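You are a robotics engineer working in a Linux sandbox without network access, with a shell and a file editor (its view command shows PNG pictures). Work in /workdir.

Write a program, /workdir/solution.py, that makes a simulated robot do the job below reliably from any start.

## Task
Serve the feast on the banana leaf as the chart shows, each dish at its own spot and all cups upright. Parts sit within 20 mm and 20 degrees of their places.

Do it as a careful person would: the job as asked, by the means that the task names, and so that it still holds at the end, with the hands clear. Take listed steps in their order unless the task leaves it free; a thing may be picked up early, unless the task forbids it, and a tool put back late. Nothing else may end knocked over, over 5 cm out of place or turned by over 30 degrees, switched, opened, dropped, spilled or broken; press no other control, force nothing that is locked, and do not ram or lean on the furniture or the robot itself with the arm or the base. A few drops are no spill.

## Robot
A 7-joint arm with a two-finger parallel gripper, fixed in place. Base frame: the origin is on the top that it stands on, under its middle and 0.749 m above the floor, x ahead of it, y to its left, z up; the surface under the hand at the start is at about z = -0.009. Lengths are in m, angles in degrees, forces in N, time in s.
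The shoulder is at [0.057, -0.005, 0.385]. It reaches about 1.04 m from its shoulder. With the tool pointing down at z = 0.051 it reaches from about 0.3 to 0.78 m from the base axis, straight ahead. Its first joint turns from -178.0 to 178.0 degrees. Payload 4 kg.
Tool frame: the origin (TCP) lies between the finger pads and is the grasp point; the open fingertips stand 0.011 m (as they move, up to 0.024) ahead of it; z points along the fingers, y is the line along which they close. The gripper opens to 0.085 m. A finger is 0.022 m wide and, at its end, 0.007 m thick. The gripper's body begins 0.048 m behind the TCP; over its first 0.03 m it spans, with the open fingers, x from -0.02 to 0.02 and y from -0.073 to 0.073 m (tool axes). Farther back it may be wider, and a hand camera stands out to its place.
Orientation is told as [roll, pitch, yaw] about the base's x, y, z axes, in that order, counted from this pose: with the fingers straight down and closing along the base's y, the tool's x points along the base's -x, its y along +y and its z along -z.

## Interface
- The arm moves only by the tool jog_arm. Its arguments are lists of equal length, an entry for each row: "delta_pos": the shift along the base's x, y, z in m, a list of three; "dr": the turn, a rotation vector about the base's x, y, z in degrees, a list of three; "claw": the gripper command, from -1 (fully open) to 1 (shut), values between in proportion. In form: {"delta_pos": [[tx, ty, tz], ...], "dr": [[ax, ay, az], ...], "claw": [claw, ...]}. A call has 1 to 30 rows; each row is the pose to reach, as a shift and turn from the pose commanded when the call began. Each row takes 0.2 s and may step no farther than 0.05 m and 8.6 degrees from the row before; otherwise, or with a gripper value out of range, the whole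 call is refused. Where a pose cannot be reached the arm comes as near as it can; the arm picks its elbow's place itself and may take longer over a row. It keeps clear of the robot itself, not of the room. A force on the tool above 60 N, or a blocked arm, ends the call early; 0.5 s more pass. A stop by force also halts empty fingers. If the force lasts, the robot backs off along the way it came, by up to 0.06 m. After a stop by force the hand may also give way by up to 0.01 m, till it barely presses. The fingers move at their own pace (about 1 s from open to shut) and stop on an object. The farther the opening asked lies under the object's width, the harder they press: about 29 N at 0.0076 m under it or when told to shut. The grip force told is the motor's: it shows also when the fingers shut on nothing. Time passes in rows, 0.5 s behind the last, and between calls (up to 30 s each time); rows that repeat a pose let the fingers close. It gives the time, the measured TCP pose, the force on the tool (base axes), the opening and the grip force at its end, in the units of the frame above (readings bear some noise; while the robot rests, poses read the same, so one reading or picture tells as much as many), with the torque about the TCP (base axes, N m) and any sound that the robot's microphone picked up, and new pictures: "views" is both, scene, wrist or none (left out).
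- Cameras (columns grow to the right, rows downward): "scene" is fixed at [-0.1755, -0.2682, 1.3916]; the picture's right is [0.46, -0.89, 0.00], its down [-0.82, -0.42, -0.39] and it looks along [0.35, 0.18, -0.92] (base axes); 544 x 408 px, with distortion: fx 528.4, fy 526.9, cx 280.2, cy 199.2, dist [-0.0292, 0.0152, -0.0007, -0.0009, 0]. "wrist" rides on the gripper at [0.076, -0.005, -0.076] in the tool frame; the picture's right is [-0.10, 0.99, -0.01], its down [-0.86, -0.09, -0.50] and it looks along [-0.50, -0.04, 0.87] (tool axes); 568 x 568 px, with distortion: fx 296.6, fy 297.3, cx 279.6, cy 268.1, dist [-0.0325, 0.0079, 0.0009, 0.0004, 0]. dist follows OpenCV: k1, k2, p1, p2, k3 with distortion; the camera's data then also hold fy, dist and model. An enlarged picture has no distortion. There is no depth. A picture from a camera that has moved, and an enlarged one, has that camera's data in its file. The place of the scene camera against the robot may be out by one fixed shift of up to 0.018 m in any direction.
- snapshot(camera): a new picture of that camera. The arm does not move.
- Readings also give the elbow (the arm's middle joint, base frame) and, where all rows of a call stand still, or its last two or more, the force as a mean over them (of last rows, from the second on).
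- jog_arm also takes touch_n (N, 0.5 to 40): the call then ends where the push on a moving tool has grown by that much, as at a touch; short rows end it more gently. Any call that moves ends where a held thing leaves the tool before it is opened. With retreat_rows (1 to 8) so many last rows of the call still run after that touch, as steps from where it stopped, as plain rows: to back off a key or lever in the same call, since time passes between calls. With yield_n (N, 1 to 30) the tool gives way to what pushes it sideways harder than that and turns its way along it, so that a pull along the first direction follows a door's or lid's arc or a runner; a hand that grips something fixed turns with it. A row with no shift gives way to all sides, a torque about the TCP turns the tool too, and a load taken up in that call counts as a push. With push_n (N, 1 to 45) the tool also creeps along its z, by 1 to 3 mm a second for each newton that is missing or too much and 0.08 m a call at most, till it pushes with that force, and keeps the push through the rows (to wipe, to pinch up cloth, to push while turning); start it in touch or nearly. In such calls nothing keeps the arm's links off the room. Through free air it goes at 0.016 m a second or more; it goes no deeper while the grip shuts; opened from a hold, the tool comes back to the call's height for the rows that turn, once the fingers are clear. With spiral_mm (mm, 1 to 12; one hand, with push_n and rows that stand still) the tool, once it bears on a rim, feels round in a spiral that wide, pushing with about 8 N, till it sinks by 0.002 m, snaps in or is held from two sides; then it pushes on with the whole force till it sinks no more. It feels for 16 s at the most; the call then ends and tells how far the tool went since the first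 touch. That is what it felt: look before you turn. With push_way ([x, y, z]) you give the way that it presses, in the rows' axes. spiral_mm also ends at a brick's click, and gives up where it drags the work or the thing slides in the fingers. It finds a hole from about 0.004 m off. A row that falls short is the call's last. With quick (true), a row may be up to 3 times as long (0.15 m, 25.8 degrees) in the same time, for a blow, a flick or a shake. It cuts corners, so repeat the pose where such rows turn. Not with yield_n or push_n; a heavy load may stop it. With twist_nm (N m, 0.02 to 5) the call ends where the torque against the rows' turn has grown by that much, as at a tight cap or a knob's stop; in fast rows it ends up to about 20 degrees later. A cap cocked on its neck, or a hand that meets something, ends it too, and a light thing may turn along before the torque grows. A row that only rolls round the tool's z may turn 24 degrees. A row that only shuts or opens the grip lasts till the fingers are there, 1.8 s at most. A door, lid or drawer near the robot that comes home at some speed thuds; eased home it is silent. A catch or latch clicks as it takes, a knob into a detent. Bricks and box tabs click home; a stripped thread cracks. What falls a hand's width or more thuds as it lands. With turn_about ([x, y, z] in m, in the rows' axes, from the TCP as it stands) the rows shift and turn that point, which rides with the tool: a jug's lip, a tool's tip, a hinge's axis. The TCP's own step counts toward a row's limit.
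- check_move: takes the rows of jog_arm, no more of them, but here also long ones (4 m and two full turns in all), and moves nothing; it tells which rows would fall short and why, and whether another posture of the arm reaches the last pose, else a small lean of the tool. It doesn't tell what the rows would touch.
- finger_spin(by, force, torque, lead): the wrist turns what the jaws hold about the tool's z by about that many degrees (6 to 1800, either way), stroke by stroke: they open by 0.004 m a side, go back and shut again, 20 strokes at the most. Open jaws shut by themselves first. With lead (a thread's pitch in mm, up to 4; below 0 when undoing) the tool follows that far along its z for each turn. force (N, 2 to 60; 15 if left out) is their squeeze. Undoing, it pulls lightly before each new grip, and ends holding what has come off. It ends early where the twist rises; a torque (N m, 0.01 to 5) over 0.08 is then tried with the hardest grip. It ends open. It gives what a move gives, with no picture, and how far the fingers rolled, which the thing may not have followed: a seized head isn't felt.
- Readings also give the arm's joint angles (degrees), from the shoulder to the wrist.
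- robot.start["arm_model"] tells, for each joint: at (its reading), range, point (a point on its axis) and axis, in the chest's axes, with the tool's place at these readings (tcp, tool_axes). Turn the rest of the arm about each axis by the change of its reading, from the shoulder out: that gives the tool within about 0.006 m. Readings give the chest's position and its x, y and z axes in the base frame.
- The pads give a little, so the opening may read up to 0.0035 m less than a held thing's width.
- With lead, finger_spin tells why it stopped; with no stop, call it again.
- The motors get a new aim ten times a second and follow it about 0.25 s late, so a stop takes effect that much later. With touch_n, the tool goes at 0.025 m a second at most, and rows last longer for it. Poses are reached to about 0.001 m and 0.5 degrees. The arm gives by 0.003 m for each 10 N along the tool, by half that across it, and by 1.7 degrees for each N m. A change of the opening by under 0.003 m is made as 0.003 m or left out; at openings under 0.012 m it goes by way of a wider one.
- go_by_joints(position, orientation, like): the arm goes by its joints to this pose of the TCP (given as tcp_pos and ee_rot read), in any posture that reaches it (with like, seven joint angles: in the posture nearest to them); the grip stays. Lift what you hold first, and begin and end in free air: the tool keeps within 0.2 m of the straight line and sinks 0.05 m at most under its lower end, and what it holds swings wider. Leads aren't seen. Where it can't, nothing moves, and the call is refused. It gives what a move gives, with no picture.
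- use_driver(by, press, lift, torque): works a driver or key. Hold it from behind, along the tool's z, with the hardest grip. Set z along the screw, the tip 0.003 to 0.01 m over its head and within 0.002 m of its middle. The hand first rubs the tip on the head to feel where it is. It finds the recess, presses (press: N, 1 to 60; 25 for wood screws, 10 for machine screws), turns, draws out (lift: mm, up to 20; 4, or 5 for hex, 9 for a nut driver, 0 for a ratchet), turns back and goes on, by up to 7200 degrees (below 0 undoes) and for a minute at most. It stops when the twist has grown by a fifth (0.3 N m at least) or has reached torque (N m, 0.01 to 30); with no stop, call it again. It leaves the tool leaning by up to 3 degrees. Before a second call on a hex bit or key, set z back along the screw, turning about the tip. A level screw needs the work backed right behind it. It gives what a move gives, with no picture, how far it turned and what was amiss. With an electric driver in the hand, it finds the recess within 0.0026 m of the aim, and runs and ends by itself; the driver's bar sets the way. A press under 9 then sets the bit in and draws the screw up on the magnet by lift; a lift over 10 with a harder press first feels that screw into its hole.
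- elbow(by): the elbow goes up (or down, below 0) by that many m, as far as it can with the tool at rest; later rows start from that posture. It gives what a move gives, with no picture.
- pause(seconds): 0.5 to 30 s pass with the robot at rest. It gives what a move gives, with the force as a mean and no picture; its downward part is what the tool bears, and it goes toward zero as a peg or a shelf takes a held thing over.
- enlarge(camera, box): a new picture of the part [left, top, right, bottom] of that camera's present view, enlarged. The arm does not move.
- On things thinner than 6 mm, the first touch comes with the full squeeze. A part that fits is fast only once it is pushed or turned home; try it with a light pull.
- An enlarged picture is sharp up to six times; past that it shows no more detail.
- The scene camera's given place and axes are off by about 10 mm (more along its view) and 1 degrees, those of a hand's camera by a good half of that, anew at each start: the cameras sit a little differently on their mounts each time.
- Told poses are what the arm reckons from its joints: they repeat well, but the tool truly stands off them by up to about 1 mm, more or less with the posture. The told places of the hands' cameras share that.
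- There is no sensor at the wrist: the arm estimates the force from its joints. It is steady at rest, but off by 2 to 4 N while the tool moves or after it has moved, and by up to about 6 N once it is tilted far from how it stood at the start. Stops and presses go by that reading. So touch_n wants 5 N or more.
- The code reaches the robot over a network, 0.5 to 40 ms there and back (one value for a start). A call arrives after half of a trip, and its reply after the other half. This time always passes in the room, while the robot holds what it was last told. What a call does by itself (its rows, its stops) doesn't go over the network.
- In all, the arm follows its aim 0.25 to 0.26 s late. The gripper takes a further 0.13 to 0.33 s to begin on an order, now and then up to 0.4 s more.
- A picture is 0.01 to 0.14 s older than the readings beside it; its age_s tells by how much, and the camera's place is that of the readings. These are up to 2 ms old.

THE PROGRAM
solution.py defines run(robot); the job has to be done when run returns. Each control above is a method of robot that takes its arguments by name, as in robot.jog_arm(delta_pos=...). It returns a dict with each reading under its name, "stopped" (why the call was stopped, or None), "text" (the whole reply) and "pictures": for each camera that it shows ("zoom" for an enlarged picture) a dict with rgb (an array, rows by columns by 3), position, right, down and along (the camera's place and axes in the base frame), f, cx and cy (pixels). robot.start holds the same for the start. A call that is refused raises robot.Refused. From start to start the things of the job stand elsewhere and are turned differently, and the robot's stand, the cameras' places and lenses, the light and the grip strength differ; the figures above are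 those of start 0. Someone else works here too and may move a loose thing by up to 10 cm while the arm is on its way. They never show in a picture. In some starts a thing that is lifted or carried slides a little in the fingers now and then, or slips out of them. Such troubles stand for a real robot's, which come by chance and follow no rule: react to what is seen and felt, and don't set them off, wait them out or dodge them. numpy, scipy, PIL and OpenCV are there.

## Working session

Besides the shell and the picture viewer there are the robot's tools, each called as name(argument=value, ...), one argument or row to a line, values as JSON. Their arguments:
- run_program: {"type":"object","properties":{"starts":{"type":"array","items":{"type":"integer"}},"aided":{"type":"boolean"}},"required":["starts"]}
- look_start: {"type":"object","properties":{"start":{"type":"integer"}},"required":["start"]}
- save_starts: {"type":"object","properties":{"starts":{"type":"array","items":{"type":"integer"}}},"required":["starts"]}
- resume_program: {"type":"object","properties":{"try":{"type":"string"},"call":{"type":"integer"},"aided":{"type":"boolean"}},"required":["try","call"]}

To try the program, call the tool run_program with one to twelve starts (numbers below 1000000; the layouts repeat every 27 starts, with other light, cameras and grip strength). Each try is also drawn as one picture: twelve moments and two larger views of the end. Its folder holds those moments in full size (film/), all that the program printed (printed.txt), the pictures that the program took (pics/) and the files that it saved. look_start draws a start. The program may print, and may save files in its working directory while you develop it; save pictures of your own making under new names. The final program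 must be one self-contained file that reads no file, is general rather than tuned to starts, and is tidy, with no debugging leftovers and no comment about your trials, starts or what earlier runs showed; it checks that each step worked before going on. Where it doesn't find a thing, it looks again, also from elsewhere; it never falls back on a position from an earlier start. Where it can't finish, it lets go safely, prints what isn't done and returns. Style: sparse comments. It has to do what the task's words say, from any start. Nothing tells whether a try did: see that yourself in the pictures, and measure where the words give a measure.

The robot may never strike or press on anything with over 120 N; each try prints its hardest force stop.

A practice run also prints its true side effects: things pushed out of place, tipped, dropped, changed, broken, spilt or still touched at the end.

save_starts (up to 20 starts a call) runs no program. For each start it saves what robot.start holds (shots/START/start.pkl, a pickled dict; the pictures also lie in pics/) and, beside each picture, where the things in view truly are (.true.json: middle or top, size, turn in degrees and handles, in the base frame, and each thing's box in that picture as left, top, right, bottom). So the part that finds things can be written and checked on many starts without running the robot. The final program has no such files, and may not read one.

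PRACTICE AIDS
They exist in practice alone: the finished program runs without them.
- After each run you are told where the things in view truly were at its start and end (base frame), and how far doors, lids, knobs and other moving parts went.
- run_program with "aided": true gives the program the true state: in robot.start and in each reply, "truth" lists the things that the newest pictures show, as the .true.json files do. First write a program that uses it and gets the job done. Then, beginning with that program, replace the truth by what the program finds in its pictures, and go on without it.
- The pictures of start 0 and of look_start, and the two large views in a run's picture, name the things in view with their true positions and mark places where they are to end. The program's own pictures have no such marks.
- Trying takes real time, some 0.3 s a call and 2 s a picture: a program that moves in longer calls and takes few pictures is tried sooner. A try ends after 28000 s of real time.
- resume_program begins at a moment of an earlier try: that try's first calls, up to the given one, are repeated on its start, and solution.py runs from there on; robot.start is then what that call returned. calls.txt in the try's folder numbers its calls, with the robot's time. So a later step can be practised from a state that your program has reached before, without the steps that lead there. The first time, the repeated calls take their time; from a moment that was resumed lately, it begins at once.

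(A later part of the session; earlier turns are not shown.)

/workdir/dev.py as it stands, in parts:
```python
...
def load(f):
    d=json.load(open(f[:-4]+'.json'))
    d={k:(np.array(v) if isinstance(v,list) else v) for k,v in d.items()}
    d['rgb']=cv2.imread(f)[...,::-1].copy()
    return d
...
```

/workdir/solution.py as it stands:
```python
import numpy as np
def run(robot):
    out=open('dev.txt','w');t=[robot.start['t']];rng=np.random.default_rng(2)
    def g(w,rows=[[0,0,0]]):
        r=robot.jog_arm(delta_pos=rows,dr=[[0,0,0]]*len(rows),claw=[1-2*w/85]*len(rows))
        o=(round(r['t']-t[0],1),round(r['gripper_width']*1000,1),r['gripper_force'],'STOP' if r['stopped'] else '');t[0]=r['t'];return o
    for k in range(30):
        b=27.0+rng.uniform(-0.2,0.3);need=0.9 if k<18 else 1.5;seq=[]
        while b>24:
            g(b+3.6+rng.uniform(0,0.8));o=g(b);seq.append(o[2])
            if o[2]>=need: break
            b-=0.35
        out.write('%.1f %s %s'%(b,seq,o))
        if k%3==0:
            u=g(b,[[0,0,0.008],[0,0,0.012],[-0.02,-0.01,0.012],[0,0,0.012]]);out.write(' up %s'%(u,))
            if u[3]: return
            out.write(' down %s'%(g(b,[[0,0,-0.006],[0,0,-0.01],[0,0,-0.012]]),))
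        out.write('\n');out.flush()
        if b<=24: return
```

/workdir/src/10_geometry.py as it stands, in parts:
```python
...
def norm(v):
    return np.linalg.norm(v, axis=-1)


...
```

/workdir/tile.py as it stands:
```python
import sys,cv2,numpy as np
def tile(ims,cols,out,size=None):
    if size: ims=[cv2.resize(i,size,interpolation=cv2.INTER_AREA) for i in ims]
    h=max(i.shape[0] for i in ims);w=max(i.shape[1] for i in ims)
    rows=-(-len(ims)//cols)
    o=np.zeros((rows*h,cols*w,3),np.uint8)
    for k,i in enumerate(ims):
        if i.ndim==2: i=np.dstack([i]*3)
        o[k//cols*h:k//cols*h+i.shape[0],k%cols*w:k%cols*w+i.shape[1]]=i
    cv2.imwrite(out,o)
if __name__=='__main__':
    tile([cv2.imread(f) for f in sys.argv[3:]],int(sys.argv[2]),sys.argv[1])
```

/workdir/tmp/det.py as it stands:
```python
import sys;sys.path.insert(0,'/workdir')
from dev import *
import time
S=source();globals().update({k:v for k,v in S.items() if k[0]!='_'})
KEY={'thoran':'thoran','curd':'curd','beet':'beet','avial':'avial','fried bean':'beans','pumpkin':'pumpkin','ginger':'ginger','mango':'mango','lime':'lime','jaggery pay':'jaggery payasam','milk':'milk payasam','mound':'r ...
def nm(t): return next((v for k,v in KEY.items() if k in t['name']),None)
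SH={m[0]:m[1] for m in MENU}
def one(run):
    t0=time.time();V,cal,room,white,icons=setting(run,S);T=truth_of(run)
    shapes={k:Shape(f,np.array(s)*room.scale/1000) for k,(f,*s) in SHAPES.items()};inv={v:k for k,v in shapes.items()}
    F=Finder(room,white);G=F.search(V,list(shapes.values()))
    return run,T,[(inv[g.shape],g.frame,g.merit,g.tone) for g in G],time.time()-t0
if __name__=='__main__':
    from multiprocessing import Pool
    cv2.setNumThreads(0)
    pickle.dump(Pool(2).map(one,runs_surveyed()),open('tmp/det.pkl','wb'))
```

```bash
cd /workdir && ls runs | tail -20; ls tmp/*.py; diff <(cat src/[0-8]*.py src/99_dev.py) solution.py; cat lg.py ed.py pv.py
```

```text
012_start222
012_start223
012_start225
012_start227
012_start231
012_start233
012_start239
012_start240
012_start241
012_start242
013_start216
013_start218
013_start219
013_start220
014_start216
015_start216
015_start220
016_start216
017_start216
018_start216
tmp/a.py
tmp/b.py
tmp/c.py
tmp/cal.py
tmp/d.py
tmp/det.py
tmp/det2.py
tmp/g.py
tmp/ik.py
tmp/p.py
tmp/q.py
1,6d0
< """Serve the banana leaf feast as its chart shows."""
< from dataclasses import dataclass, field, replace
< from functools import cached_property, reduce
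< from itertools import combinations, product
< 
< import cv2
8,1698d1
< from scipy.optimize import least_squares, linear_sum_assignment
< from scipy.spatial.transform import Rotation
< 
< X, Y, Z = np.eye(3)
< PIVOT = np.array([0.06, 0.0, 0.0])  # foot of the arm's first axis
< DOWN = np.diag([1.0, -1.0, -1.0])  # fingers down, camera toward +x
< TOLD_ZERO = np.diag([-1.0, 1.0, -1.0])
< FULL_OPEN = 0.085
< HIGH = 0.38
< TALLEST = 0.06  # no dish stands higher over the leaf
< LEAF_LENGTH, LEAF_THICK, BOARD_THICK = 0.43, 0.002, 0.012
< 
< 
< class Trouble(Exception):
<     """A step did not work."""
< 
< 
< # ---------------------------------------------------------------- geometry
< 
< def norm(v):
<     return np.linalg.norm(v, axis=-1)
< 
< 
< def unit(v):
<     return v / np.maximum(norm(v), 1e-12)[..., None]
< 
< 
< def dot(a, b):
<     return np.sum(a * b, axis=-1)
< 
< 
< def heading(angle):
<     return np.stack([np.cos(angle), np.sin(angle), np.zeros_like(angle)], -1)
< 
< 
< def bearing(v):
<     return np.arctan2(v[..., 1], v[..., 0])
< 
< 
< def turn(vector):
<     vector = np.array(vector, float)
<     return Rotation.from_rotvec(vector.reshape(-1, 3)).as_matrix().reshape(vector.shape + (3,))
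< 
< 
< def turn_vector(matrix):
<     flat = np.array(matrix).reshape(-1, 3, 3)
<     return Rotation.from_matrix(flat).as_rotvec().reshape(matrix.shape[:-1])
< 
< 
< def about(axis, angle):
<     return turn(np.asarray(angle)[..., None] * axis)
< 
< 
< def pose(place, axes=np.eye(3)):
<     place = np.asarray(place)
<     out = np.zeros(np.broadcast_shapes(place.shape[:-1], axes.shape[:-2]) + (4, 4))
<     out[..., :3, :3], out[..., :3, 3], out[..., 3, 3] = axes, place, 1
<     return out
< 
< 
< def pos(frame):
<     return frame[..., :3, 3]
< 
< 
< def rot(frame):
<     return frame[..., :3, :3]
< 
< 
< def shifted(frame, by):
<     return pose(pos(frame) + by, rot(frame))
< 
< 
< def at_height(frame, z):
<     return shifted(frame, (z - pos(frame)[..., 2])[..., None] * Z)
< 
< 
< def backed(frame, by):
<     return shifted(frame, -by * frame[..., :3, 2])
< 
< 
< def apply(frame, points):
<     return points @ rot(frame).swapaxes(-1, -2) + pos(frame)[..., None, :]
< 
< 
< def gap_between(a, b):
<     return norm(pos(b) - pos(a)), norm(turn_vector(rot(b) @ rot(a).swapaxes(-1, -2)))
< 
< 
< def fractions(distance, angle, step):
<     count = int(max(np.max(distance) / step, np.max(angle) / np.radians(7.5))) + 1
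<     return np.arange(1, count + 1)[:, None] / count
< 
< 
< def line(a, b, step=0.04):
<     """Poses on the straight way from a to b; a and b may be stacks."""
<     part = fractions(*gap_between(a, b), step)
<     spin = turn_vector(rot(b) @ rot(a).swapaxes(-1, -2))[..., None, :]
<     return pose(pos(a)[..., None, :] + part * (pos(b) - pos(a))[..., None, :],
<                 turn(part * spin) @ rot(a)[..., None, :, :])
< 
< 
< def lean_to(way):
<     """Rotation vector that takes straight down to the given way."""
<     return unit(np.cross(-Z, way)) * np.arccos(np.clip(-way[..., 2:], -1, 1))
< 
< 
< def to_polar(frame):
<     """Bearing, radius and height about the first axis; lean (two numbers); wrist roll."""
<     out = pos(frame) - PIVOT
<     local = about(Z, -bearing(out)) @ rot(frame)
<     lean = lean_to(local[..., 2])
<     roll = bearing((turn(-lean) @ local)[..., 0])
<     return np.stack([bearing(out), norm(out[..., :2]), out[..., 2],
<                      lean[..., 0], lean[..., 1], roll], -1)
< 
< 
< def from_polar(polar):
<     angle, radius, z, lean_x, lean_y, roll = np.moveaxis(np.asarray(polar, float), -1, 0)
<     lean = turn(np.stack([lean_x, lean_y, 0 * z], -1))
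<     return pose(PIVOT + radius[..., None] * heading(angle) + z[..., None] * Z,
<                 about(Z, angle) @ lean @ about(Z, roll) @ DOWN)
< 
< 
< def arc(a, b, step=0.04, tuck=0.0):
<     """Poses on a swing round the base that never rolls the wrist through its end stop."""
<     first, last = to_polar(a)[..., None, :], to_polar(b)[..., None, :]
< 
<     def along(part):
<         polar = first + part * (last - first)
<         polar[..., 1] += tuck * np.sin(np.pi * part[:, 0]) * (0.33 - polar[..., 1])
<         return from_polar(polar)
< 
<     rough = along(np.linspace(0, 1, 9)[:, None])
<     distance, angle = gap_between(rough[..., :-1, :, :], rough[..., 1:, :, :])
<     return along(fractions(8 * distance, 8 * angle, step))
< 
< 
< def joined(*legs):
<     stack = np.broadcast_shapes(*(leg.shape[:-3] for leg in legs))
<     return np.concatenate([np.broadcast_to(leg, stack + leg.shape[-3:]) for leg in legs], -3)
< 
< 
< def outside(*excesses):
<     """Signed distance to a box or cylinder, from the excess over each of its bounds."""
<     return (np.sqrt(sum(np.maximum(excess, 0) ** 2 for excess in excesses))
<             + np.minimum(reduce(np.maximum, excesses), 0))
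< 
< 
< # ---------------------------------------------------------------- the robot's shape
< 
< def tip_ahead(opening):
<     """How far the fingertips stand ahead of the TCP."""
<     return np.sqrt(0.0575 ** 2 - (opening / 2 - 0.0057) ** 2) - 0.033
< 
< 
< def hand_parts(opening):
<     """The hand as tapered blocks, each given by its eight corners in tool axes."""
<     pad, tip = opening / 2, tip_ahead(opening)
<     finger = [(tip, -0.011, 0.011, pad, pad + 0.007),
<               (tip - 0.006, -0.011, 0.011, pad, pad + 0.013),
<               (tip - 0.037, -0.011, 0.011, pad, pad + 0.014),
<               (tip - 0.044, -0.02, 0.02, pad, pad + 0.031),
<               (-0.072, -0.02, 0.02, 0.35 * pad, 0.065 + 0.2 * pad),
<               (-0.1, -0.02, 0.02, 0.0, 0.072)]
<     other = [(z, x0, x1, -y0, -y1) for z, x0, x1, y0, y1 in finger]
<     palm = [(-0.06, -0.03, 0.03, -0.02, 0.02), (-0.085, -0.038, 0.038, -0.04, 0.04)]
<     plug = [(z, -0.057, -0.03, -0.022, 0.022) for z in (-0.08, -0.125)]
<     camera = [(z, 0.06, 0.1, -0.02, 0.02) for z in (-0.068, -0.115)]
<     collar = [(z, -0.04, 0.073, -0.048, 0.048) for z in (-0.13, -0.165)]
<     return [np.array([(x, y, z) for z, x0, x1, y0, y1 in ends for x in (x0, x1) for y in (y0, y1)])
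<             for part in (finger, other, palm, plug, camera, collar) for ends in zip(part, part[1:])]
< 
< 
< def hand_points(opening, spacing):
<     """Points on the hand's surface; the spacing grows with the distance from the tips."""
<     points = []
<     for corners in hand_parts(opening):
<         block = corners.reshape(2, 2, 2, 3)
<         step = spacing * (1 + 25 * (tip_ahead(opening) - corners[0, 2]))
<         counts = [int(np.ceil(norm(np.diff(block, axis=k)).max() / step)) + 1 for k in range(3)]
<         blend = [np.linspace([1, 0], [0, 1], count) for count in counts]
<         shell = np.ones(counts, bool)
<         shell[1:-1, 1:-1, 1:-1] = False
<         points.append(np.einsum('ai,bj,ck,ijkn->abcn', *blend, block)[shell])
<     return np.unique(np.vstack(points).round(4), axis=0)
< 
< 
< def post_clearance(points):
<     return norm(points[..., :2] - (-0.057, 0.17)) - 0.03
< 
< 
< def body_clearance(points):
<     """Distance to the robot's own plate, pedestal, column and camera post."""
<     x, y, z = np.moveaxis(points, -1, 0)
<     return np.min([outside(abs(x - 0.015) - 0.106, abs(y - 0.0425) - 0.173, abs(z - 0.085) - 0.017),
<                    outside(np.hypot(x, y) - 0.105, z - 0.08),
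<                    outside(np.hypot(x - PIVOT[0], y) - 0.05, z - 0.44),
<                    post_clearance(points)], 0)
< 
< 
< # ---------------------------------------------------------------- pictures
< 
< def lookup(image, pixels):
<     flat = np.ascontiguousarray(pixels, np.float32).reshape(-1, 2)
<     rows = np.pad(flat, ((0, 512 - len(flat) % 512), (0, 0))).reshape(-1, 512, 2)
<     values = cv2.remap(image, rows, None, cv2.INTER_LINEAR, borderMode=cv2.BORDER_REPLICATE)
<     return values.reshape((-1,) + image.shape[2:])[:len(flat)].reshape(pixels.shape[:-1] + image.shape[2:])
< 
< 
< def disc(radius):
<     return cv2.getStructuringElement(cv2.MORPH_ELLIPSE, (2 * radius + 1,) * 2)
< 
< 
< def greenness(tone):
<     return tone[..., 1] - np.maximum(tone[..., 0], tone[..., 2])
< 
< 
< def is_green(tone):
<     return greenness(tone) > 0.2
< 
< 
< def told_tool(reading):
<     return pose(reading['tcp_pos'], Rotation.from_euler('xyz', reading['ee_rot'], True).as_matrix() @ TOLD_ZERO)
< 
< 
< def edge_field(tone):
<     """Edge directions as vectors of twice their angle; sharp edges give about 1 at any contrast."""
<     dx, dy = (cv2.Sobel(tone, cv2.CV_32F, *order, scale=1 / 8) for order in ((1, 0), (0, 1)))
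<     dx, dy = (d - 0.4 * d.mean(-1, keepdims=True) for d in (dx, dy))
<     xx, yy, xy = dot(dx, dx), dot(dy, dy), dot(dx, dy)
<     level = 2 * cv2.GaussianBlur(xx + yy, (0, 0), 2.5) + 10 * np.median((xx + yy)[::4, ::4]) + 3e-4
<     return np.stack([xx - yy, 2 * xy], -1) / level[..., None]
< 
< 
< class View:
<     """A picture of the hand's camera, with the place from which it was taken."""
< 
<     def __init__(self, reading, calibration):
<         picture = reading['pictures']['wrist']
<         self.rgb = picture['rgb']
<         self.focal = np.array([picture['f'], picture.get('fy', picture['f'])])
<         self.middle = np.array([picture['cx'], picture['cy']]) - 0.5
<         self.lens = np.array(picture.get('dist', np.zeros(5)), float)
<         axes = np.c_[picture['right'], picture['down'], picture['along']]
<         self.told = pose(picture['position'], turn(turn_vector(axes)))
<         self.angles = np.radians(reading['joint angles'])
<         self.frame = calibration.cameras([self])[0]
<         self.tool = calibration.error(self.angles) @ told_tool(reading)
<         self.clear = np.pad(np.ones(np.subtract(self.rgb.shape[:2], 6), np.float32), 3)
<         for corners in hand_parts(reading['gripper_width']):
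<             if corners[0, 2] > -0.065:
<                 self.cover(apply(self.tool, corners), 6 if calibration.values.any() else 18)
< 
<     @cached_property
<     def tone(self):
<         """Logarithm of the colours, so that differences do not depend on the light."""
<         return np.log(cv2.GaussianBlur(self.rgb.astype(np.float32), (0, 0), 0.6) + 12)
< 
<     @cached_property
<     def edges(self):
<         return edge_field(self.tone) * self.clear[..., None]
< 
<     @property
<     def eye(self):
<         return pos(self.frame)
< 
<     def cover(self, points, margin):
<         hull = cv2.convexHull(self.project(points).round().astype(np.int32))
<         cv2.fillConvexPoly(self.clear, hull, 0)
<         cv2.polylines(self.clear, [hull], True, 0, 2 * margin)
< 
<     def project(self, points):
<         local = (points - self.eye) @ rot(self.frame)
<         depth = np.maximum(local[..., 2], 0.05 * norm(local))
<         x, y = local[..., 0] / depth, local[..., 1] / depth
<         k1, k2, p1, p2, k3 = self.lens
<         r2 = np.minimum(x * x + y * y, 3)
<         gain = 1 + r2 * (k1 + r2 * (k2 + r2 * k3)) + 2 * p1 * y + 2 * p2 * x
<         return np.stack([x * gain + p2 * r2, y * gain + p1 * r2], -1) * self.focal + self.middle
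< 
<     def local_rays(self, pixels):
<         bent = ((pixels - self.middle) / self.focal).reshape(-1, 1, 2)
<         flat = cv2.undistortPoints(bent, np.eye(3), self.lens)[:, 0]
<         return unit(np.c_[flat, np.ones(len(flat))])
< 
<     def sees(self, points):
<         return lookup(self.clear, self.project(points)) > 0.99
< 
<     def sample(self, points):
<         """The tone at these points, and whether they are in sight."""
<         pixels = self.project(points)
<         return lookup(self.tone, pixels), lookup(self.clear, pixels) > 0.99
< 
<     @cached_property
<     def features(self):
<         """Rays and descriptors of key points, and whether each lies amid green."""
<         sift = cv2.SIFT_create(900, contrastThreshold=0.02, enable_precise_upscale=True)
<         keys, codes = sift.detectAndCompute(cv2.cvtColor(self.rgb, cv2.COLOR_RGB2GRAY),
<                                             self.clear.astype(np.uint8))
<         if len(keys) < 2:
<             return None
<         pixels = np.array([key.pt for key in keys])
<         green = cv2.blur(is_green(self.tone).astype(np.float32), (61, 61))
<         return self.local_rays(pixels), codes, lookup(green, pixels) > 0.25
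< 
< 
< class Matches:
<     """Key points that were found again in a second view."""
< 
<     def __init__(self, views):
<         rows = []
<         usable = [(k, view.features) for k, view in enumerate(views) if view.features]
<         for (i, (rays_i, codes_i, green)), (j, (rays_j, codes_j, _)) in combinations(usable, 2):
<             if norm(views[i].eye - views[j].eye) > 0.05:
<                 rows += [(i, j, green[a.queryIdx], *rays_i[a.queryIdx], *rays_j[a.trainIdx])
<                          for a, b in cv2.BFMatcher().knnMatch(codes_i, codes_j, k=2)
<                          if a.distance < 0.78 * b.distance]
<         self.rows = np.reshape(rows, (-1, 9))
<         self.rows = self.rows[abs(self.misses(np.array([view.frame for view in views]))) < 0.04]
< 
<     def rays(self, cameras):
<         for side in range(2):
<             frames = cameras[self.rows[:, side].astype(int)]
<             yield pos(frames), dot(rot(frames), self.rows[:, None, 3 + 3 * side:6 + 3 * side])
< 
<     def misses(self, cameras):
<         """The angles by which paired rays fail to meet."""
<         (eye_a, a), (eye_b, b) = self.rays(cameras)
<         base = eye_b - eye_a
<         return dot(np.cross(a, b), base) / np.hypot(norm(np.cross(base, a)), norm(np.cross(base, b)))
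< 
<     def green_points(self, cameras):
<         """Where the rays of the key points that lie amid green meet."""
<         (eye_a, a), (eye_b, b) = self.rays(cameras)
<         normal = np.cross(a, b)
<         depth = dot(np.cross(eye_b - eye_a, b), normal) / np.maximum(dot(normal, normal), 1e-9)
<         good = (abs(self.misses(cameras)) < 0.003) & (norm(normal) > 0.15) & (depth > 0.1) & (depth < 1.2)
<         return (eye_a + a * depth[:, None])[good & (self.rows[:, 2] > 0)]
< 
< 
< class Calibration:
<     """Corrections to the camera's told seat on the hand and to the told joint angles."""
< 
<     SPREAD = np.repeat([0.007, 0.01, 0.0015], [3, 3, 7])
< 
<     def __init__(self, kinematics):
<         self.kinematics = kinematics
<         self.values = np.zeros(13)
< 
<     def error(self, angles):
<         """What takes told poses of the hand to true ones, in these postures."""
< truncated lines 391-1523 >
....33, 0.46, 0, -lean, 0]]), opening=FULL_OPEN) is not None:
<                     views.append(arm.look())
<             try:
<                 chart = Chart(views, arm.calibration.adjust(views))
<                 middle = chart.leaf_guess(views)[0]
<             except Trouble:
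<                 continue
<             self.room.chart = chart
<             return views, middle
<         raise Trouble('the chart and the leaf were not found')
< 
<     def survey(self, middle, with_chart=False):
<         """Pictures of the leaf and of all that stands round it."""
<         chart = self.room.chart
<         side = np.sign((pos(self.arm.aim) - middle) @ chart.right) * chart.right
<         distance = 0.0013 * self.pilot.focal
<         stops = [(middle + u * side + v * chart.back, distance)
<                  for u, v in ((0.4, 0.13), (0.42, -0.13), (0.21, -0.16), (0.2, 0.05), (0, -0.08),
<                               (-0.2, 0.05), (-0.21, -0.16), (-0.42, -0.13), (-0.4, 0.13))]
<         if with_chart:
<             stops[4:4] = [(chart.middle, 1.15 * distance, unit(chart.back - 1.2 * Z - k * side))
<                           for k in (0.55, 0, -0.55)]
<         return [view for stop in stops if (view := self.pilot.look_at(*stop))]
< 
<     def look_round(self, place, distance, count):
<         """Pictures of a place from so many sides."""
<         sides = heading(bearing(place - PIVOT) + np.pi / 2 + np.arange(count) * 2 * np.pi / count)
<         return [view for side in sides if (view := self.pilot.look_at(place, distance, unit(0.25 * side - Z)))]
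< 
<     def find_in(self, views):
<         self.finder.identify(self.lost, views)
<         self.finder.identify([dish for dish in self.lost if dish.shape.is_cup], views, 0.35, lying=True)
< 
<     def glance(self, focus=None):
<         self.finder.update(self.arm.look(), focus)
< 
<     def recover(self):
<         """Look for the lost dishes: where they were, round about there, and then everywhere."""
<         for dish in self.dishes:
<             views = []
<             for distance, count in ((0.27, 2), (0.4, 3)):
<                 if dish.lost and dish.frame is not None:
<                     note('recover', dish.name, distance)  # DEV
<                     views += self.look_round(pos(dish.frame), distance, count)
<                     self.finder.identify(self.lost, views)
<             if dish.lost and views:
<                 self.find_in(views)
<         if self.lost:
<             note('resurvey', [dish.name for dish in self.lost])  # DEV
<             self.find_in(self.survey(pos(self.room.leaf) - 0.04 * self.room.chart.back))
< 
<     def inspect(self):
<         """Find all the dishes anew in pictures of the leaf."""
<         places = apply(self.room.leaf, np.array([(0.12, 0.04, 0), (0.1, -0.07, 0), (0, 0, 0),
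<                                                  (-0.1, -0.07, 0), (-0.12, 0.04, 0)]))
<         views = [view for place in places if (view := self.pilot.look_at(place, 0.3))]
<         for dish in self.dishes:
<             dish.lost = True
<         self.finder.identify(self.dishes, views, 0.5)
< 
< 
< # ---------------------------------------------------------------- handling a dish
< 
< class Waiter:
<     """Takes one dish from where it stands to another place."""
< 
<     def __init__(self, scout):
<         self.scout, self.pilot, self.arm, self.room = scout, scout.pilot, scout.arm, scout.room
< 
<     def bodies(self, but):
<         return [(dish.shape, dish.frame) for dish in self.scout.dishes if dish is not but and dish.frame is not None]
< 
<     def bring(self, dish, target):
<         """Try to take the dish to the target; tell whether there was a way to try."""
<         source = Station(self.pilot, dish.shape, dish.frame, PICK_PLAY)
<         route = set_out(self.pilot, source, target, self.bodies(dish))
<         if route is None:
<             note('no route', dish.name)  # DEV
<             return False
<         missing = len(self.scout.lost)
<         self.scout.glance(dish)
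<         dish.tries += dish.lost
<         if len(self.scout.lost) == missing:
<             dish.tries += 1
<             self.transfer(dish, route)
<         return True
< 
<     def transfer(self, dish, route):
<         arm, source, target = self.arm, route.source, route.target
<         mend = dish.frame @ np.linalg.inv(source.frame)
<         start, hover = mend @ source.tool[route.take], mend @ source.hover(route.take)
<         if not (arm.move(hover) and arm.move(start, 0.005, touch_n=8) and self.clasp(dish.shape)):
<             note('pick failed', dish.name, arm.reading['stopped'], arm.opening, arm.squeeze, gap_between(arm.tool, start))  # DEV
<             arm.grip(source.opening)
<             arm.move(hover)
<             dish.lost = True
<             return
<         note('held', dish.name, round(dish.shape.width, 4), round(arm.asked, 4), arm.opening, arm.squeeze)  # DEV
<         way = joined(line(start, route.way[0], 0.012), route.way[1:])
<         if arm.follow(way) and self.holds(dish.shape) and self.set_down(dish.shape, target.tool[route.give]):
<             dish.frame, hover = target.frame, target.hover(route.give)
<         elif self.holds(dish.shape):
<             note('back', dish.name, arm.reading['stopped'], gap_between(arm.tool, target.tool[route.give]))  # DEV
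<             arm.follow(way[norm(pos(way) - pos(arm.aim)).argmin()::-1])
<             self.set_down(dish.shape, start)
<         else:
<             note('slipped', dish.name, arm.reading['text'])  # DEV
<             dish.frame, dish.lost = at_height(pose(pos(arm.tool)), self.room.level + dish.shape.half[2]), True
<             hover = at_height(arm.aim, max(pos(hover)[2], pos(arm.aim)[2]))
<         arm.grip(target.opening)
<         arm.move(hover, 0.015)
<         self.scout.glance(dish)
< 
<     def holds(self, shape):
<         return self.arm.squeeze > 1 and abs(self.arm.opening - shape.width) < 0.008
< 
<     def clasp(self, shape):
<         """Close the fingers on a dish; on food only till they just hold it."""
<         arm = self.arm
<         arm.grip(shape.width - 0.004 * shape.is_cup)
<         while arm.squeeze < 2.6 and arm.asked > shape.width - 0.01:
<             arm.grip(arm.asked - 0.0013)
<         return self.holds(shape)
< 
<     def set_down(self, shape, tool):
<         """Lower the held dish till it stands; tell whether that was at the expected height."""
<         arm = self.arm
<         up = unit(pos(arm.aim) - pos(tool))
<         way = joined(line(arm.aim, shifted(tool, 0.01 * up), 0.005),
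<                      line(shifted(tool, 0.01 * up), shifted(tool, -0.0005 * shape.is_cup * Z), 0.0015))
<         arm.follow(way, touch_n=6)
<         note('down', arm.reading['stopped'] is not None, (pos(arm.tool) - pos(tool)).round(4), arm.reading['ft_force'], arm.squeeze)  # DEV
<         return norm(pos(arm.tool) - pos(tool)) < 0.012 and self.holds(shape)
< 
< 
< # ---------------------------------------------------------------- the job
< 
< class Feast:
<     """Decides which dish is moved next, and where to."""
< 
<     def __init__(self, scout):
<         self.scout, self.room, self.dishes = scout, scout.room, scout.dishes
<         self.waiter = Waiter(scout)
<         self.spots = Spots(scout.pilot, self.dishes)
< 
<     def match_twins(self):
<         """Give dishes that are alike the spots that are nearer to them."""
<         for a, b in combinations(self.dishes, 2):
<             if a.name == b.name and not (a.lost or b.lost):
<                 gaps = np.sqrt(norm(pos(np.array([[a.frame], [b.frame]])) - pos(np.array([a.goal, b.goal]))))
<                 if gaps.trace() > gaps[::-1].trace() + 0.02:
<                     a.frame, b.frame, a.parked, b.parked = b.frame, a.frame, b.parked, a.parked
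< 
<     def is_free(self, dish):
<         there = replace(dish, frame=dish.goal)
<         return all(spacing(other, there) > 0.003 for other in self.dishes if other is not dish and not other.lost)
< 
<     def parking(self, dish):
<         """Stations on the bare board that have room round them and are easy to reach."""
<         room = self.room
<         places = Sheet(room.leaf, (-0.6, -0.3), (0.6, 0.15), 0.015).points.reshape(-1, 3)
<         bodies = self.waiter.bodies(dish) + [(other.shape, other.goal) for other in self.dishes]
<         gaps = np.min([shape.distance(frame, places) for shape, frame in bodies]
<                       + [self.scout.pilot.fixed_gap(places + 0.08 * Z) - 0.06, 0.03 - room.off_board(places)], 0)
<         worth = (np.minimum(gaps, 0.1) - 0.05 * norm(places - pos(dish.frame))
<                  - 0.5 * np.maximum(0, abs(norm(places - PIVOT) - 0.43) - 0.1))
<         worth[(gaps < dish.shape.radius + 0.02) | (room.off_board(places) > -0.045)] = -np.inf
<         for _ in range(3):
<             if np.isfinite(worth).any():
<                 place = places[worth.argmax()]
<                 worth[norm(places - place) < 0.12] = -np.inf
<                 frame = self.scout.finder.resting(dish.shape, place, rot(dish.goal))[0]
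<                 yield Station(self.scout.pilot, dish.shape, frame, PICK_PLAY)
< 
<     def step(self):
<         """Serve a dish, or else set one aside; tell whether there was anything to try."""
<         self.match_twins()
<         served = [dish for dish in self.dishes if dish.is_served()]
<         waiting = [dish for dish in self.dishes if dish not in served and not dish.lost and dish.tries < 8]
<         waiting.sort(key=lambda dish: (dish.tries // 3, self.room.ground(pos(dish.frame)) < self.room.level,
<                                        -self.room.on_leaf(pos(dish.goal))[1]))
<         bearable = max(self.spots.hardship(served) + 0.2, 1.0)
<         for dish in waiting:
<             if self.is_free(dish) and self.spots.hardship(served + [dish]) <= bearable:
<                 note('--- serve', dish.name, dish.tries, pos(dish.frame))  # DEV
<                 if self.waiter.bring(dish, self.spots.stations[dish]):
<                     return True
<         for dish in waiting:
<             for station in () if dish.parked else self.parking(dish):
<                 note('--- park', dish.name, pos(station.frame))  # DEV
<                 if self.waiter.bring(dish, station):
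<                     dish.parked = norm(pos(dish.frame) - pos(station.frame)) < 0.02
<                     return True
<         return False
< 
<     def serve(self):
<         checked = False
<         for _ in range(120):
<             self.scout.recover()
<             if self.step():
<                 checked = False
<             elif checked:
<                 return
<             else:
<                 self.scout.inspect()
<                 checked = True
< 
< 
1700,1742c3,19
<     scout = Scout(Pilot(Arm(robot), Room()))
<     Feast(scout).serve()
<     left = [dish.name for dish in scout.dishes if not dish.is_served(0.015, np.radians(17))]
<     keep(scout, 'end')  # DEV
<     print('Not served: ' + ', '.join(left) if left else 'The feast is served.')
< 
< 
< _run = run
< def run(robot):
<     import pickle, time
<     log = [('start', {}, robot.start)]
<     class Spy:
<         start, Refused = robot.start, robot.Refused
<         def __getattr__(self, name):
<             def call(**kw):
<                 try:
<                     r = getattr(robot, name)(**kw)
<                 except robot.Refused as e:
<                     log.append((name, kw, {'refused': str(e)})); raise
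<                 log.append((name, kw, r))
<                 return r
<             return call
<     import builtins
<     out = open('dev.txt', 'w')
<     t0 = time.time()
<     def note(*a):
<         out.write('[%d %.0fs] ' % (len(log) - 1, time.time() - t0) + ' '.join(map(str, a)) + '\n'); out.flush()
<     globals()['note'] = note
<     def keep(scout, name='first'):
<         room = scout.room
<         pickle.dump(dict(call=len(log) - 1, cal=scout.arm.calibration.values, white=scout.finder.white, chart=vars(room.chart),
<                          room={k: v for k, v in vars(room).items() if k != 'chart'},
<                          dishes=[(d.name, d.goal, d.frame, d.lost) for d in scout.dishes]), open(name + '.pkl', 'wb'))
<     globals()['keep'] = keep
<     np.set_printoptions(precision=4, suppress=True, linewidth=200)
<     try:
<         _run(Spy())
<     finally:
<         note('end cpu', time.process_time())
<         for _, _, r in log:
<             for p in r.get('pictures', {}).values():
<                 p.pop('rgb', None)
<         pickle.dump(log, open('log.pkl', 'wb'))
---
>     out=open('dev.txt','w');t=[robot.start['t']];rng=np.random.default_rng(2)
>     def g(w,rows=[[0,0,0]]):
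>         r=robot.jog_arm(delta_pos=rows,dr=[[0,0,0]]*len(rows),claw=[1-2*w/85]*len(rows))
>         o=(round(r['t']-t[0],1),round(r['gripper_width']*1000,1),r['gripper_force'],'STOP' if r['stopped'] else '');t[0]=r['t'];return o
>     for k in range(30):
>         b=27.0+rng.uniform(-0.2,0.3);need=0.9 if k<18 else 1.5;seq=[]
>         while b>24:
>             g(b+3.6+rng.uniform(0,0.8));o=g(b);seq.append(o[2])
>             if o[2]>=need: break
>             b-=0.35
>         out.write('%.1f %s %s'%(b,seq,o))
>         if k%3==0:
>             u=g(b,[[0,0,0.008],[0,0,0.012],[-0.02,-0.01,0.012],[0,0,0.012]]);out.write(' up %s'%(u,))
>             if u[3]: return
>             out.write(' down %s'%(g(b,[[0,0,-0.006],[0,0,-0.01],[0,0,-0.012]]),))
>         out.write('\n');out.flush()
>         if b<=24: return
import sys,pickle,glob,numpy as np
np.set_printoptions(precision=4,suppress=True,linewidth=200)
run=sorted(glob.glob('runs/*'+sys.argv[1]))[-1];L=pickle.load(open(run+'/log.pkl','rb'))
for rng in sys.argv[2:]:
    a,b=map(int,rng.split('-'))
    for k in range(a,min(b+1,len(L))):
        n,kw,r=L[k]
        if 'tcp_pos' not in r: print(k,n,r.get('text',r));continue
        ex=[l for l in r['text'].split('\n')[8:] if not l.startswith(('chest','joints allow','picture','wrist'))]
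        print(k,n[:3],len(kw.get('claw',[])),'ask %.1f'%((1-kw.get('claw',[0])[-1])*42.5),'t',r['t'],r['tcp_pos'],'F',r['ft_force'],'w %.1f'%(r['gripper_width']*1000),r['gripper_force'],'PIC' if r.get('pictures') else '',' | '.join(ex)[:230])
    print()
def sub(f,a,b,n=1):
    f='/workdir/src/'+f if '/' not in f else f
    s=open(f).read(); assert s.count(a)>=1,(f,a); assert n==0 or s.count(a)==1,('many',a); open(f,'w').write(s.replace(a,b))
import sys
from dev import *
ims=[]
for a in sys.argv[2:]:
    r,ks=a.split(':');L=log_of(sorted(glob.glob('runs/*'+r))[-1])
    for k in ks.split(','):
        k=int(k)
        while 'wrist' not in L[k][2].get('pictures',{}): k+=1
        im=cv2.imread(L[k][2]['pictures']['wrist']['file']);cv2.putText(im,f'{r[-3:]}:{k}',(5,22),0,0.8,(0,0,255),2);ims.append(im)
c=int(sys.argv[1]);s=min(568,1500//c);tile(ims,c,'tmp/t.png',(s,s))
```

```bash
cd /workdir && cat dev.py fake.py tmp/q.py tmp/p.py
```

```text
import json,glob,cv2,numpy as np,os
from tile import tile
np.set_printoptions(precision=4,suppress=True,linewidth=200)
def load(f):
    d=json.load(open(f[:-4]+'.json'))
    d={k:(np.array(v) if isinstance(v,list) else v) for k,v in d.items()}
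    d['rgb']=cv2.imread(f)[...,::-1].copy()
    return d
def pics(run,kind='wrist'):
    return [load(f) for f in sorted(glob.glob(f'{run}/pics/*{kind}.png'))]
def truth(s):
    return json.load(open(f'/workdir/shots/{s%27}/pics/000_scene.true.json'))['things']
import pickle
def source(*extra):
    g={'note':print,'__name__':'__main__'}
    for f in sorted(glob.glob('/workdir/src/[0-8]*.py'))+list(extra):
        exec(compile(open(f).read(),f,'exec'),g)
    return g
def log_of(run):
    L=pickle.load(open(run+'/log.pkl','rb'))
    for kind in ('wrist','zoom'):
        fs=iter(sorted(glob.glob(f'{run}/pics/*{kind}.png'),key=lambda f:int(os.path.basename(f).split('_')[0])))
        for n,kw,r in L:
            if kind in r.get('pictures',{}): r['pictures'][kind]['file']=next(fs,None)
    return L
def views_of(run,S,values=None,upto=10**9,since=1):
    V=[];L=log_of(run);cal=S['Calibration'](S['Kinematics'](L[0][2]))
    if values is not None: cal.values=values
    for k,(n,kw,r) in enumerate(L):
        if since<=k<=upto and 'wrist' in r.get('pictures',{}):
            p=r['pictures']['wrist'];p['rgb']=cv2.imread(p['file'])[...,::-1].copy()
            v=S['View'](r,cal);v.call=k;v.reply=r;V.append(v)
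    return V,cal
def runs_surveyed(): return sorted(glob.glob('/workdir/runs/01[12]_*'))
def truth_of(run,upto=10**9):
    T=[]
    for n,kw,r in log_of(run)[:upto]:
        for t in r.get('truth',[]) or []:
            if not any(o['name']==t['name'] and np.linalg.norm(np.subtract(o.get('centre',o.get('top')),t.get('centre',t.get('top'))))<0.01 for o in T): T.append(t)
    return T
def survey(run,S,upto=10**9):
    V,cal=views_of(run,S,upto=upto);f=run+'/cal.pkl'
    if not os.path.exists(f):
        pts=cal.adjust(V);pickle.dump((cal.values,pts),open(f,'wb'))
    cal.values,pts=pickle.load(open(f,'rb'))
    for v,F in zip(V,cal.cameras(V)): v.frame=F
    return V,cal,pts
def setting(run,S,upto=10**9):
    V,cal,pts=survey(run,S,upto);room=S['Room']();room.chart=S['Chart'](V,pts);f=run+'/room.pkl'
    if not os.path.exists(f):
        white,outline,icons=room.chart.read(V);room.measure(V,outline)
        pickle.dump((white,[vars(i) for i in icons],{k:v for k,v in vars(room).items() if k!='chart'}),open(f,'wb'))
    white,ic,d=pickle.load(open(f,'rb'));vars(room).update(d)
    return V,cal,room,white,[S['Icon'](**i) for i in ic]
"""Kinematic stand-in for the robot, for planner tests."""
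from dev import *
class Fake:
    class Refused(Exception): pass
    def __init__(s,S,start):
        s.S=S;s.start=start;s.K=S['Kinematics'](start);s.q=np.radians(start['joint angles']);s.T=s.K.forward(s.q[None])[0][0];s.t=0;s.w=0.085;s.joints=0
    def reply(s):
        S=s.S;T=s.K.forward(s.q[None])[0][0]
        return {'stopped':None,'t':s.t,'text':'','tcp_pos':T[:3,3].tolist(),'ee_rot':S['Rotation'].from_matrix(T[:3,:3]@S['TOLD_ZERO']).as_euler('xyz',degrees=True).tolist(),'joint angles':np.degrees(s.q).tolist(),'gripper_width':s.w,'gripper_force':0,'pictures':s.start['pictures']}
    def jog_arm(s,delta_pos,dr,claw,**k):
        S=s.S;W=S['pose'](s.T[:3,3]+np.array(delta_pos),S['turn'](np.radians(dr))@s.T[:3,:3])
        d,a=S['gap_between'](np.concatenate([s.T[None],W[:-1]]),W);assert d.max()<0.05 and a.max()<np.radians(8.6),(d.max(),np.degrees(a.max()))
        for T in W: s.q=s.K.solve(s.q[None],T[None],10)[0][0]
        s.T=W[-1];s.t+=0.5+0.2*len(W);return s.reply()
    def go_by_joints(s,position,orientation,like):
        s.t+=abs(np.degrees(s.q)-like).max()/20;s.q=np.radians(like);s.T=s.K.forward(s.q[None])[0][0];s.joints+=1;return s.reply()
    def check_move(s,**k): return {'text':'every row is in reach'}
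from p import *
class F2(Fake):
    def jog_arm(s,delta_pos,dr,claw,**k):
        s.w=(1-claw[-1])/2*0.085;r=super().jog_arm(delta_pos,dr,claw,**k);r['gripper_force']=3;r['ft_force']=0;return r
def go(key):
    N=[];S['note']=lambda *a:N.append(' '.join(map(str,a)))
    fk,arm,pilot,room,D,white=world(R[key]);fk.__class__=F2
    sc=Scout.__new__(Scout);sc.pilot,sc.arm,sc.room,sc.dishes=pilot,arm,room,D;sc.finder=Finder(room,white,D)
    for d in D:
        if is_lying(d.frame) and d.frame[:3,2]@(pos(d.frame)-pos(room.leaf))<0: d.frame=d.frame@pose(0*Z,about(X,np.pi))
    sc.glance=sc.inspect=sc.recover=sc.peek=lambda *a:True
    pilot.rise();t0=time.time()
    try: Feast(sc).serve()
    except Trouble as e: N.append('TROUBLE %s'%e)
    open(f'q{key}.txt','w').write('\n'.join(N))
    rc=[float(n.split()[1]) for n in N if n.startswith('route')]
    return f"{key} cpu {time.time()-t0:.0f} sim {fk.t:.0f} joints {fk.joints} left {[d.name for d in D if not d.is_served()]} moves {len(rc)} worst {sorted(rc)[-3:]} {[n[:24] for n in N if n.startswith(('--- park','no route','TROUBLE','back','pick f','slip'))][:12]}"
if __name__=='__main__':
    from multiprocessing import Pool
    cv2.setNumThreads(0)
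    for l in Pool(2).imap(go,sys.argv[1:] or list(R)): print(l,flush=True)
from det import *
from fake import Fake
R={r[-3:]:r for r in runs_surveyed()}
def world(run):
    V,cal,room,white,icons=setting(run,S);D=lay_out(icons,room)
    for d,f in zip(D,pickle.load(open(run+'/dishes.pkl','rb'))): d.frame=f;d.lost=False
    st=log_of(run)[0][2];st['pictures']['wrist']['rgb']=cv2.imread(st['pictures']['wrist']['file'])
    fk=Fake(S,st);arm=Arm(fk);return fk,arm,Pilot(arm,room),room,D,white
if __name__=='__main__':
  for key in sys.argv[1:]:
    fk,arm,pilot,room,D,white=world(R[key])
    for d in D:
        t0=time.time();g=Station(pilot,d.shape,d.goal,PLACE_PLAY);t1=time.time()
        c=g.costs([(o.shape,o.goal) for o in D if o is not d]);t2=time.time()
        s=Station(pilot,d.shape,d.frame,PICK_PLAY);cs=s.costs([(o.shape,o.frame) for o in D if o is not d])
        f=lambda st,c:' '.join('%d:%.1f'%(round(np.degrees(t)),c[st.tilt==t].min()) for t in TILTS if c[st.tilt==t].min()<min(c.min()+1.5,99))
        print('%-8s %.1f %.1f | goal %.1f [%s] | pick [%s]'%(d.name[:8],t1-t0,t2-t1,g.cost.min(),f(g,c),f(s,cs)))
```

```bash
cd /workdir && cat > tmp/e.py <<'E'
import pickle,numpy as np
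from scipy.spatial.transform import Rotation as R
np.set_printoptions(precision=2,suppress=True,linewidth=200)
for run in ('013_start216','013_start220'):
    L=pickle.load(open(f'/workdir/runs/{run}/log.pkl','rb'));E=[]
    for (n0,k0,a),(n,kw,b) in zip(L,L[1:]):
        if n=='jog_arm' and 'tcp_pos' in a and 'tcp_pos' in b and not b['stopped'] and not a.get('stopped'):
            d=np.array(kw['delta_pos'][-1]);e=np.subtract(b['tcp_pos'],a['tcp_pos'])-d
            r=(R.from_euler('xyz',b['ee_rot'],True)*R.from_euler('xyz',a['ee_rot'],True).inv()*R.from_rotvec(kw['dr'][-1],True).inv()).as_rotvec(True)
            E.append([np.linalg.norm(d),*e*1000,*r,'touch_n' in kw])
    E=np.array(E)
    for nm,m in (('still',E[:,0]<1e-6),('touch',E[:,7]>0),('move',(E[:,0]>0.01)&(E[:,7]==0))):
        print(run,nm,m.sum(),'mean',E[m,1:7].mean(0),'sd',E[m,1:7].std(0),'max',abs(E[m,1:7]).max(0))
print(L[5][2]['text'][:900]); print(L[5][2].keys())
t=[r for n,k,r in L if r.get('truth')][20]['truth'];print(t[0])
E
python3 tmp/e.py
```

```text
013_start216 still 188 mean [ 0.03 -0.01  0.02  0.    0.01 -0.  ] sd [0.14 0.14 0.2  0.04 0.05 0.06] max [0.5  0.5  1.2  0.18 0.31 0.5 ]
013_start216 touch 10 mean [ 0.   -0.08  0.21 -0.01  0.02  0.03] sd [0.48 0.24 0.42 0.03 0.04 0.05] max [0.9  0.5  0.96 0.09 0.1  0.1 ]
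013_start216 move 167 mean [-0.04  0.01 -0.02 -0.   -0.01 -0.  ] sd [0.36 0.39 0.36 0.17 0.18 0.19] max [0.87 1.03 1.02 0.44 0.45 0.47]
013_start220 still 361 mean [ 0.06 -0.01  0.07  0.   -0.01  0.01] sd [0.16 0.12 0.16 0.05 0.05 0.07] max [0.8  0.6  1.1  0.44 0.24 0.5 ]
013_start220 touch 9 mean [ 0.2  -0.02 -0.02 -0.01  0.01  0.06] sd [0.32 0.46 0.65 0.05 0.05 0.17] max [0.8  0.7  1.5  0.08 0.08 0.5 ]
013_start220 move 503 mean [-0.04 -0.   -0.05  0.02  0.02 -0.  ] sd [0.42 0.4  0.41 0.19 0.19 0.18] max [1.21 1.44 1.33 0.6  0.58 0.57]
t: 13.3
tcp_pos: [0.2726, -0.2529, 0.4592]
ee_rot: [0.1, 24.1, 130.2]
ft_force: [0.6, -2.5, -0.2]
mean force: [0.66, -2.48, -0.23]
ft_torque: [0.21, 0.14, 0.29]
gripper_width: 0.0852
gripper_force: 0.2
joint angles: [-28.9, -15.8, 15.0, 114.2, 7.6, 57.2, -8.4]
elbow: [-0.041, 0.0499, 0.7899]
joints allow a turn about the tool's z of: [0.0, -250.0]
chest position: [-0.0, -0.0001, 0.3848]
chest axes: [[1.0, 0.0, 0.0], [0.0, 1.0, 0.0], [0.0, 0.0, 1.0]]
dict_keys(['stopped', 'text', 't', 'tcp_pos', 'ee_rot', 'ft_force', 'mean force', 'ft_torque', 'gripper_width', 'gripper_force', 'joint angles', 'elbow', "joints allow a turn about the tool's z of", 'chest position', 'chest axes', 'truth', 'pictures'])
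{'name': 'thoran cup', 'centre': [0.189, 0.482, 0.022], 'size': [0.048, 0.048, 0.028], 'yaw': 174.0, 'tilt': 0, 'foot_top_z': [0.008, 0.036]}
```

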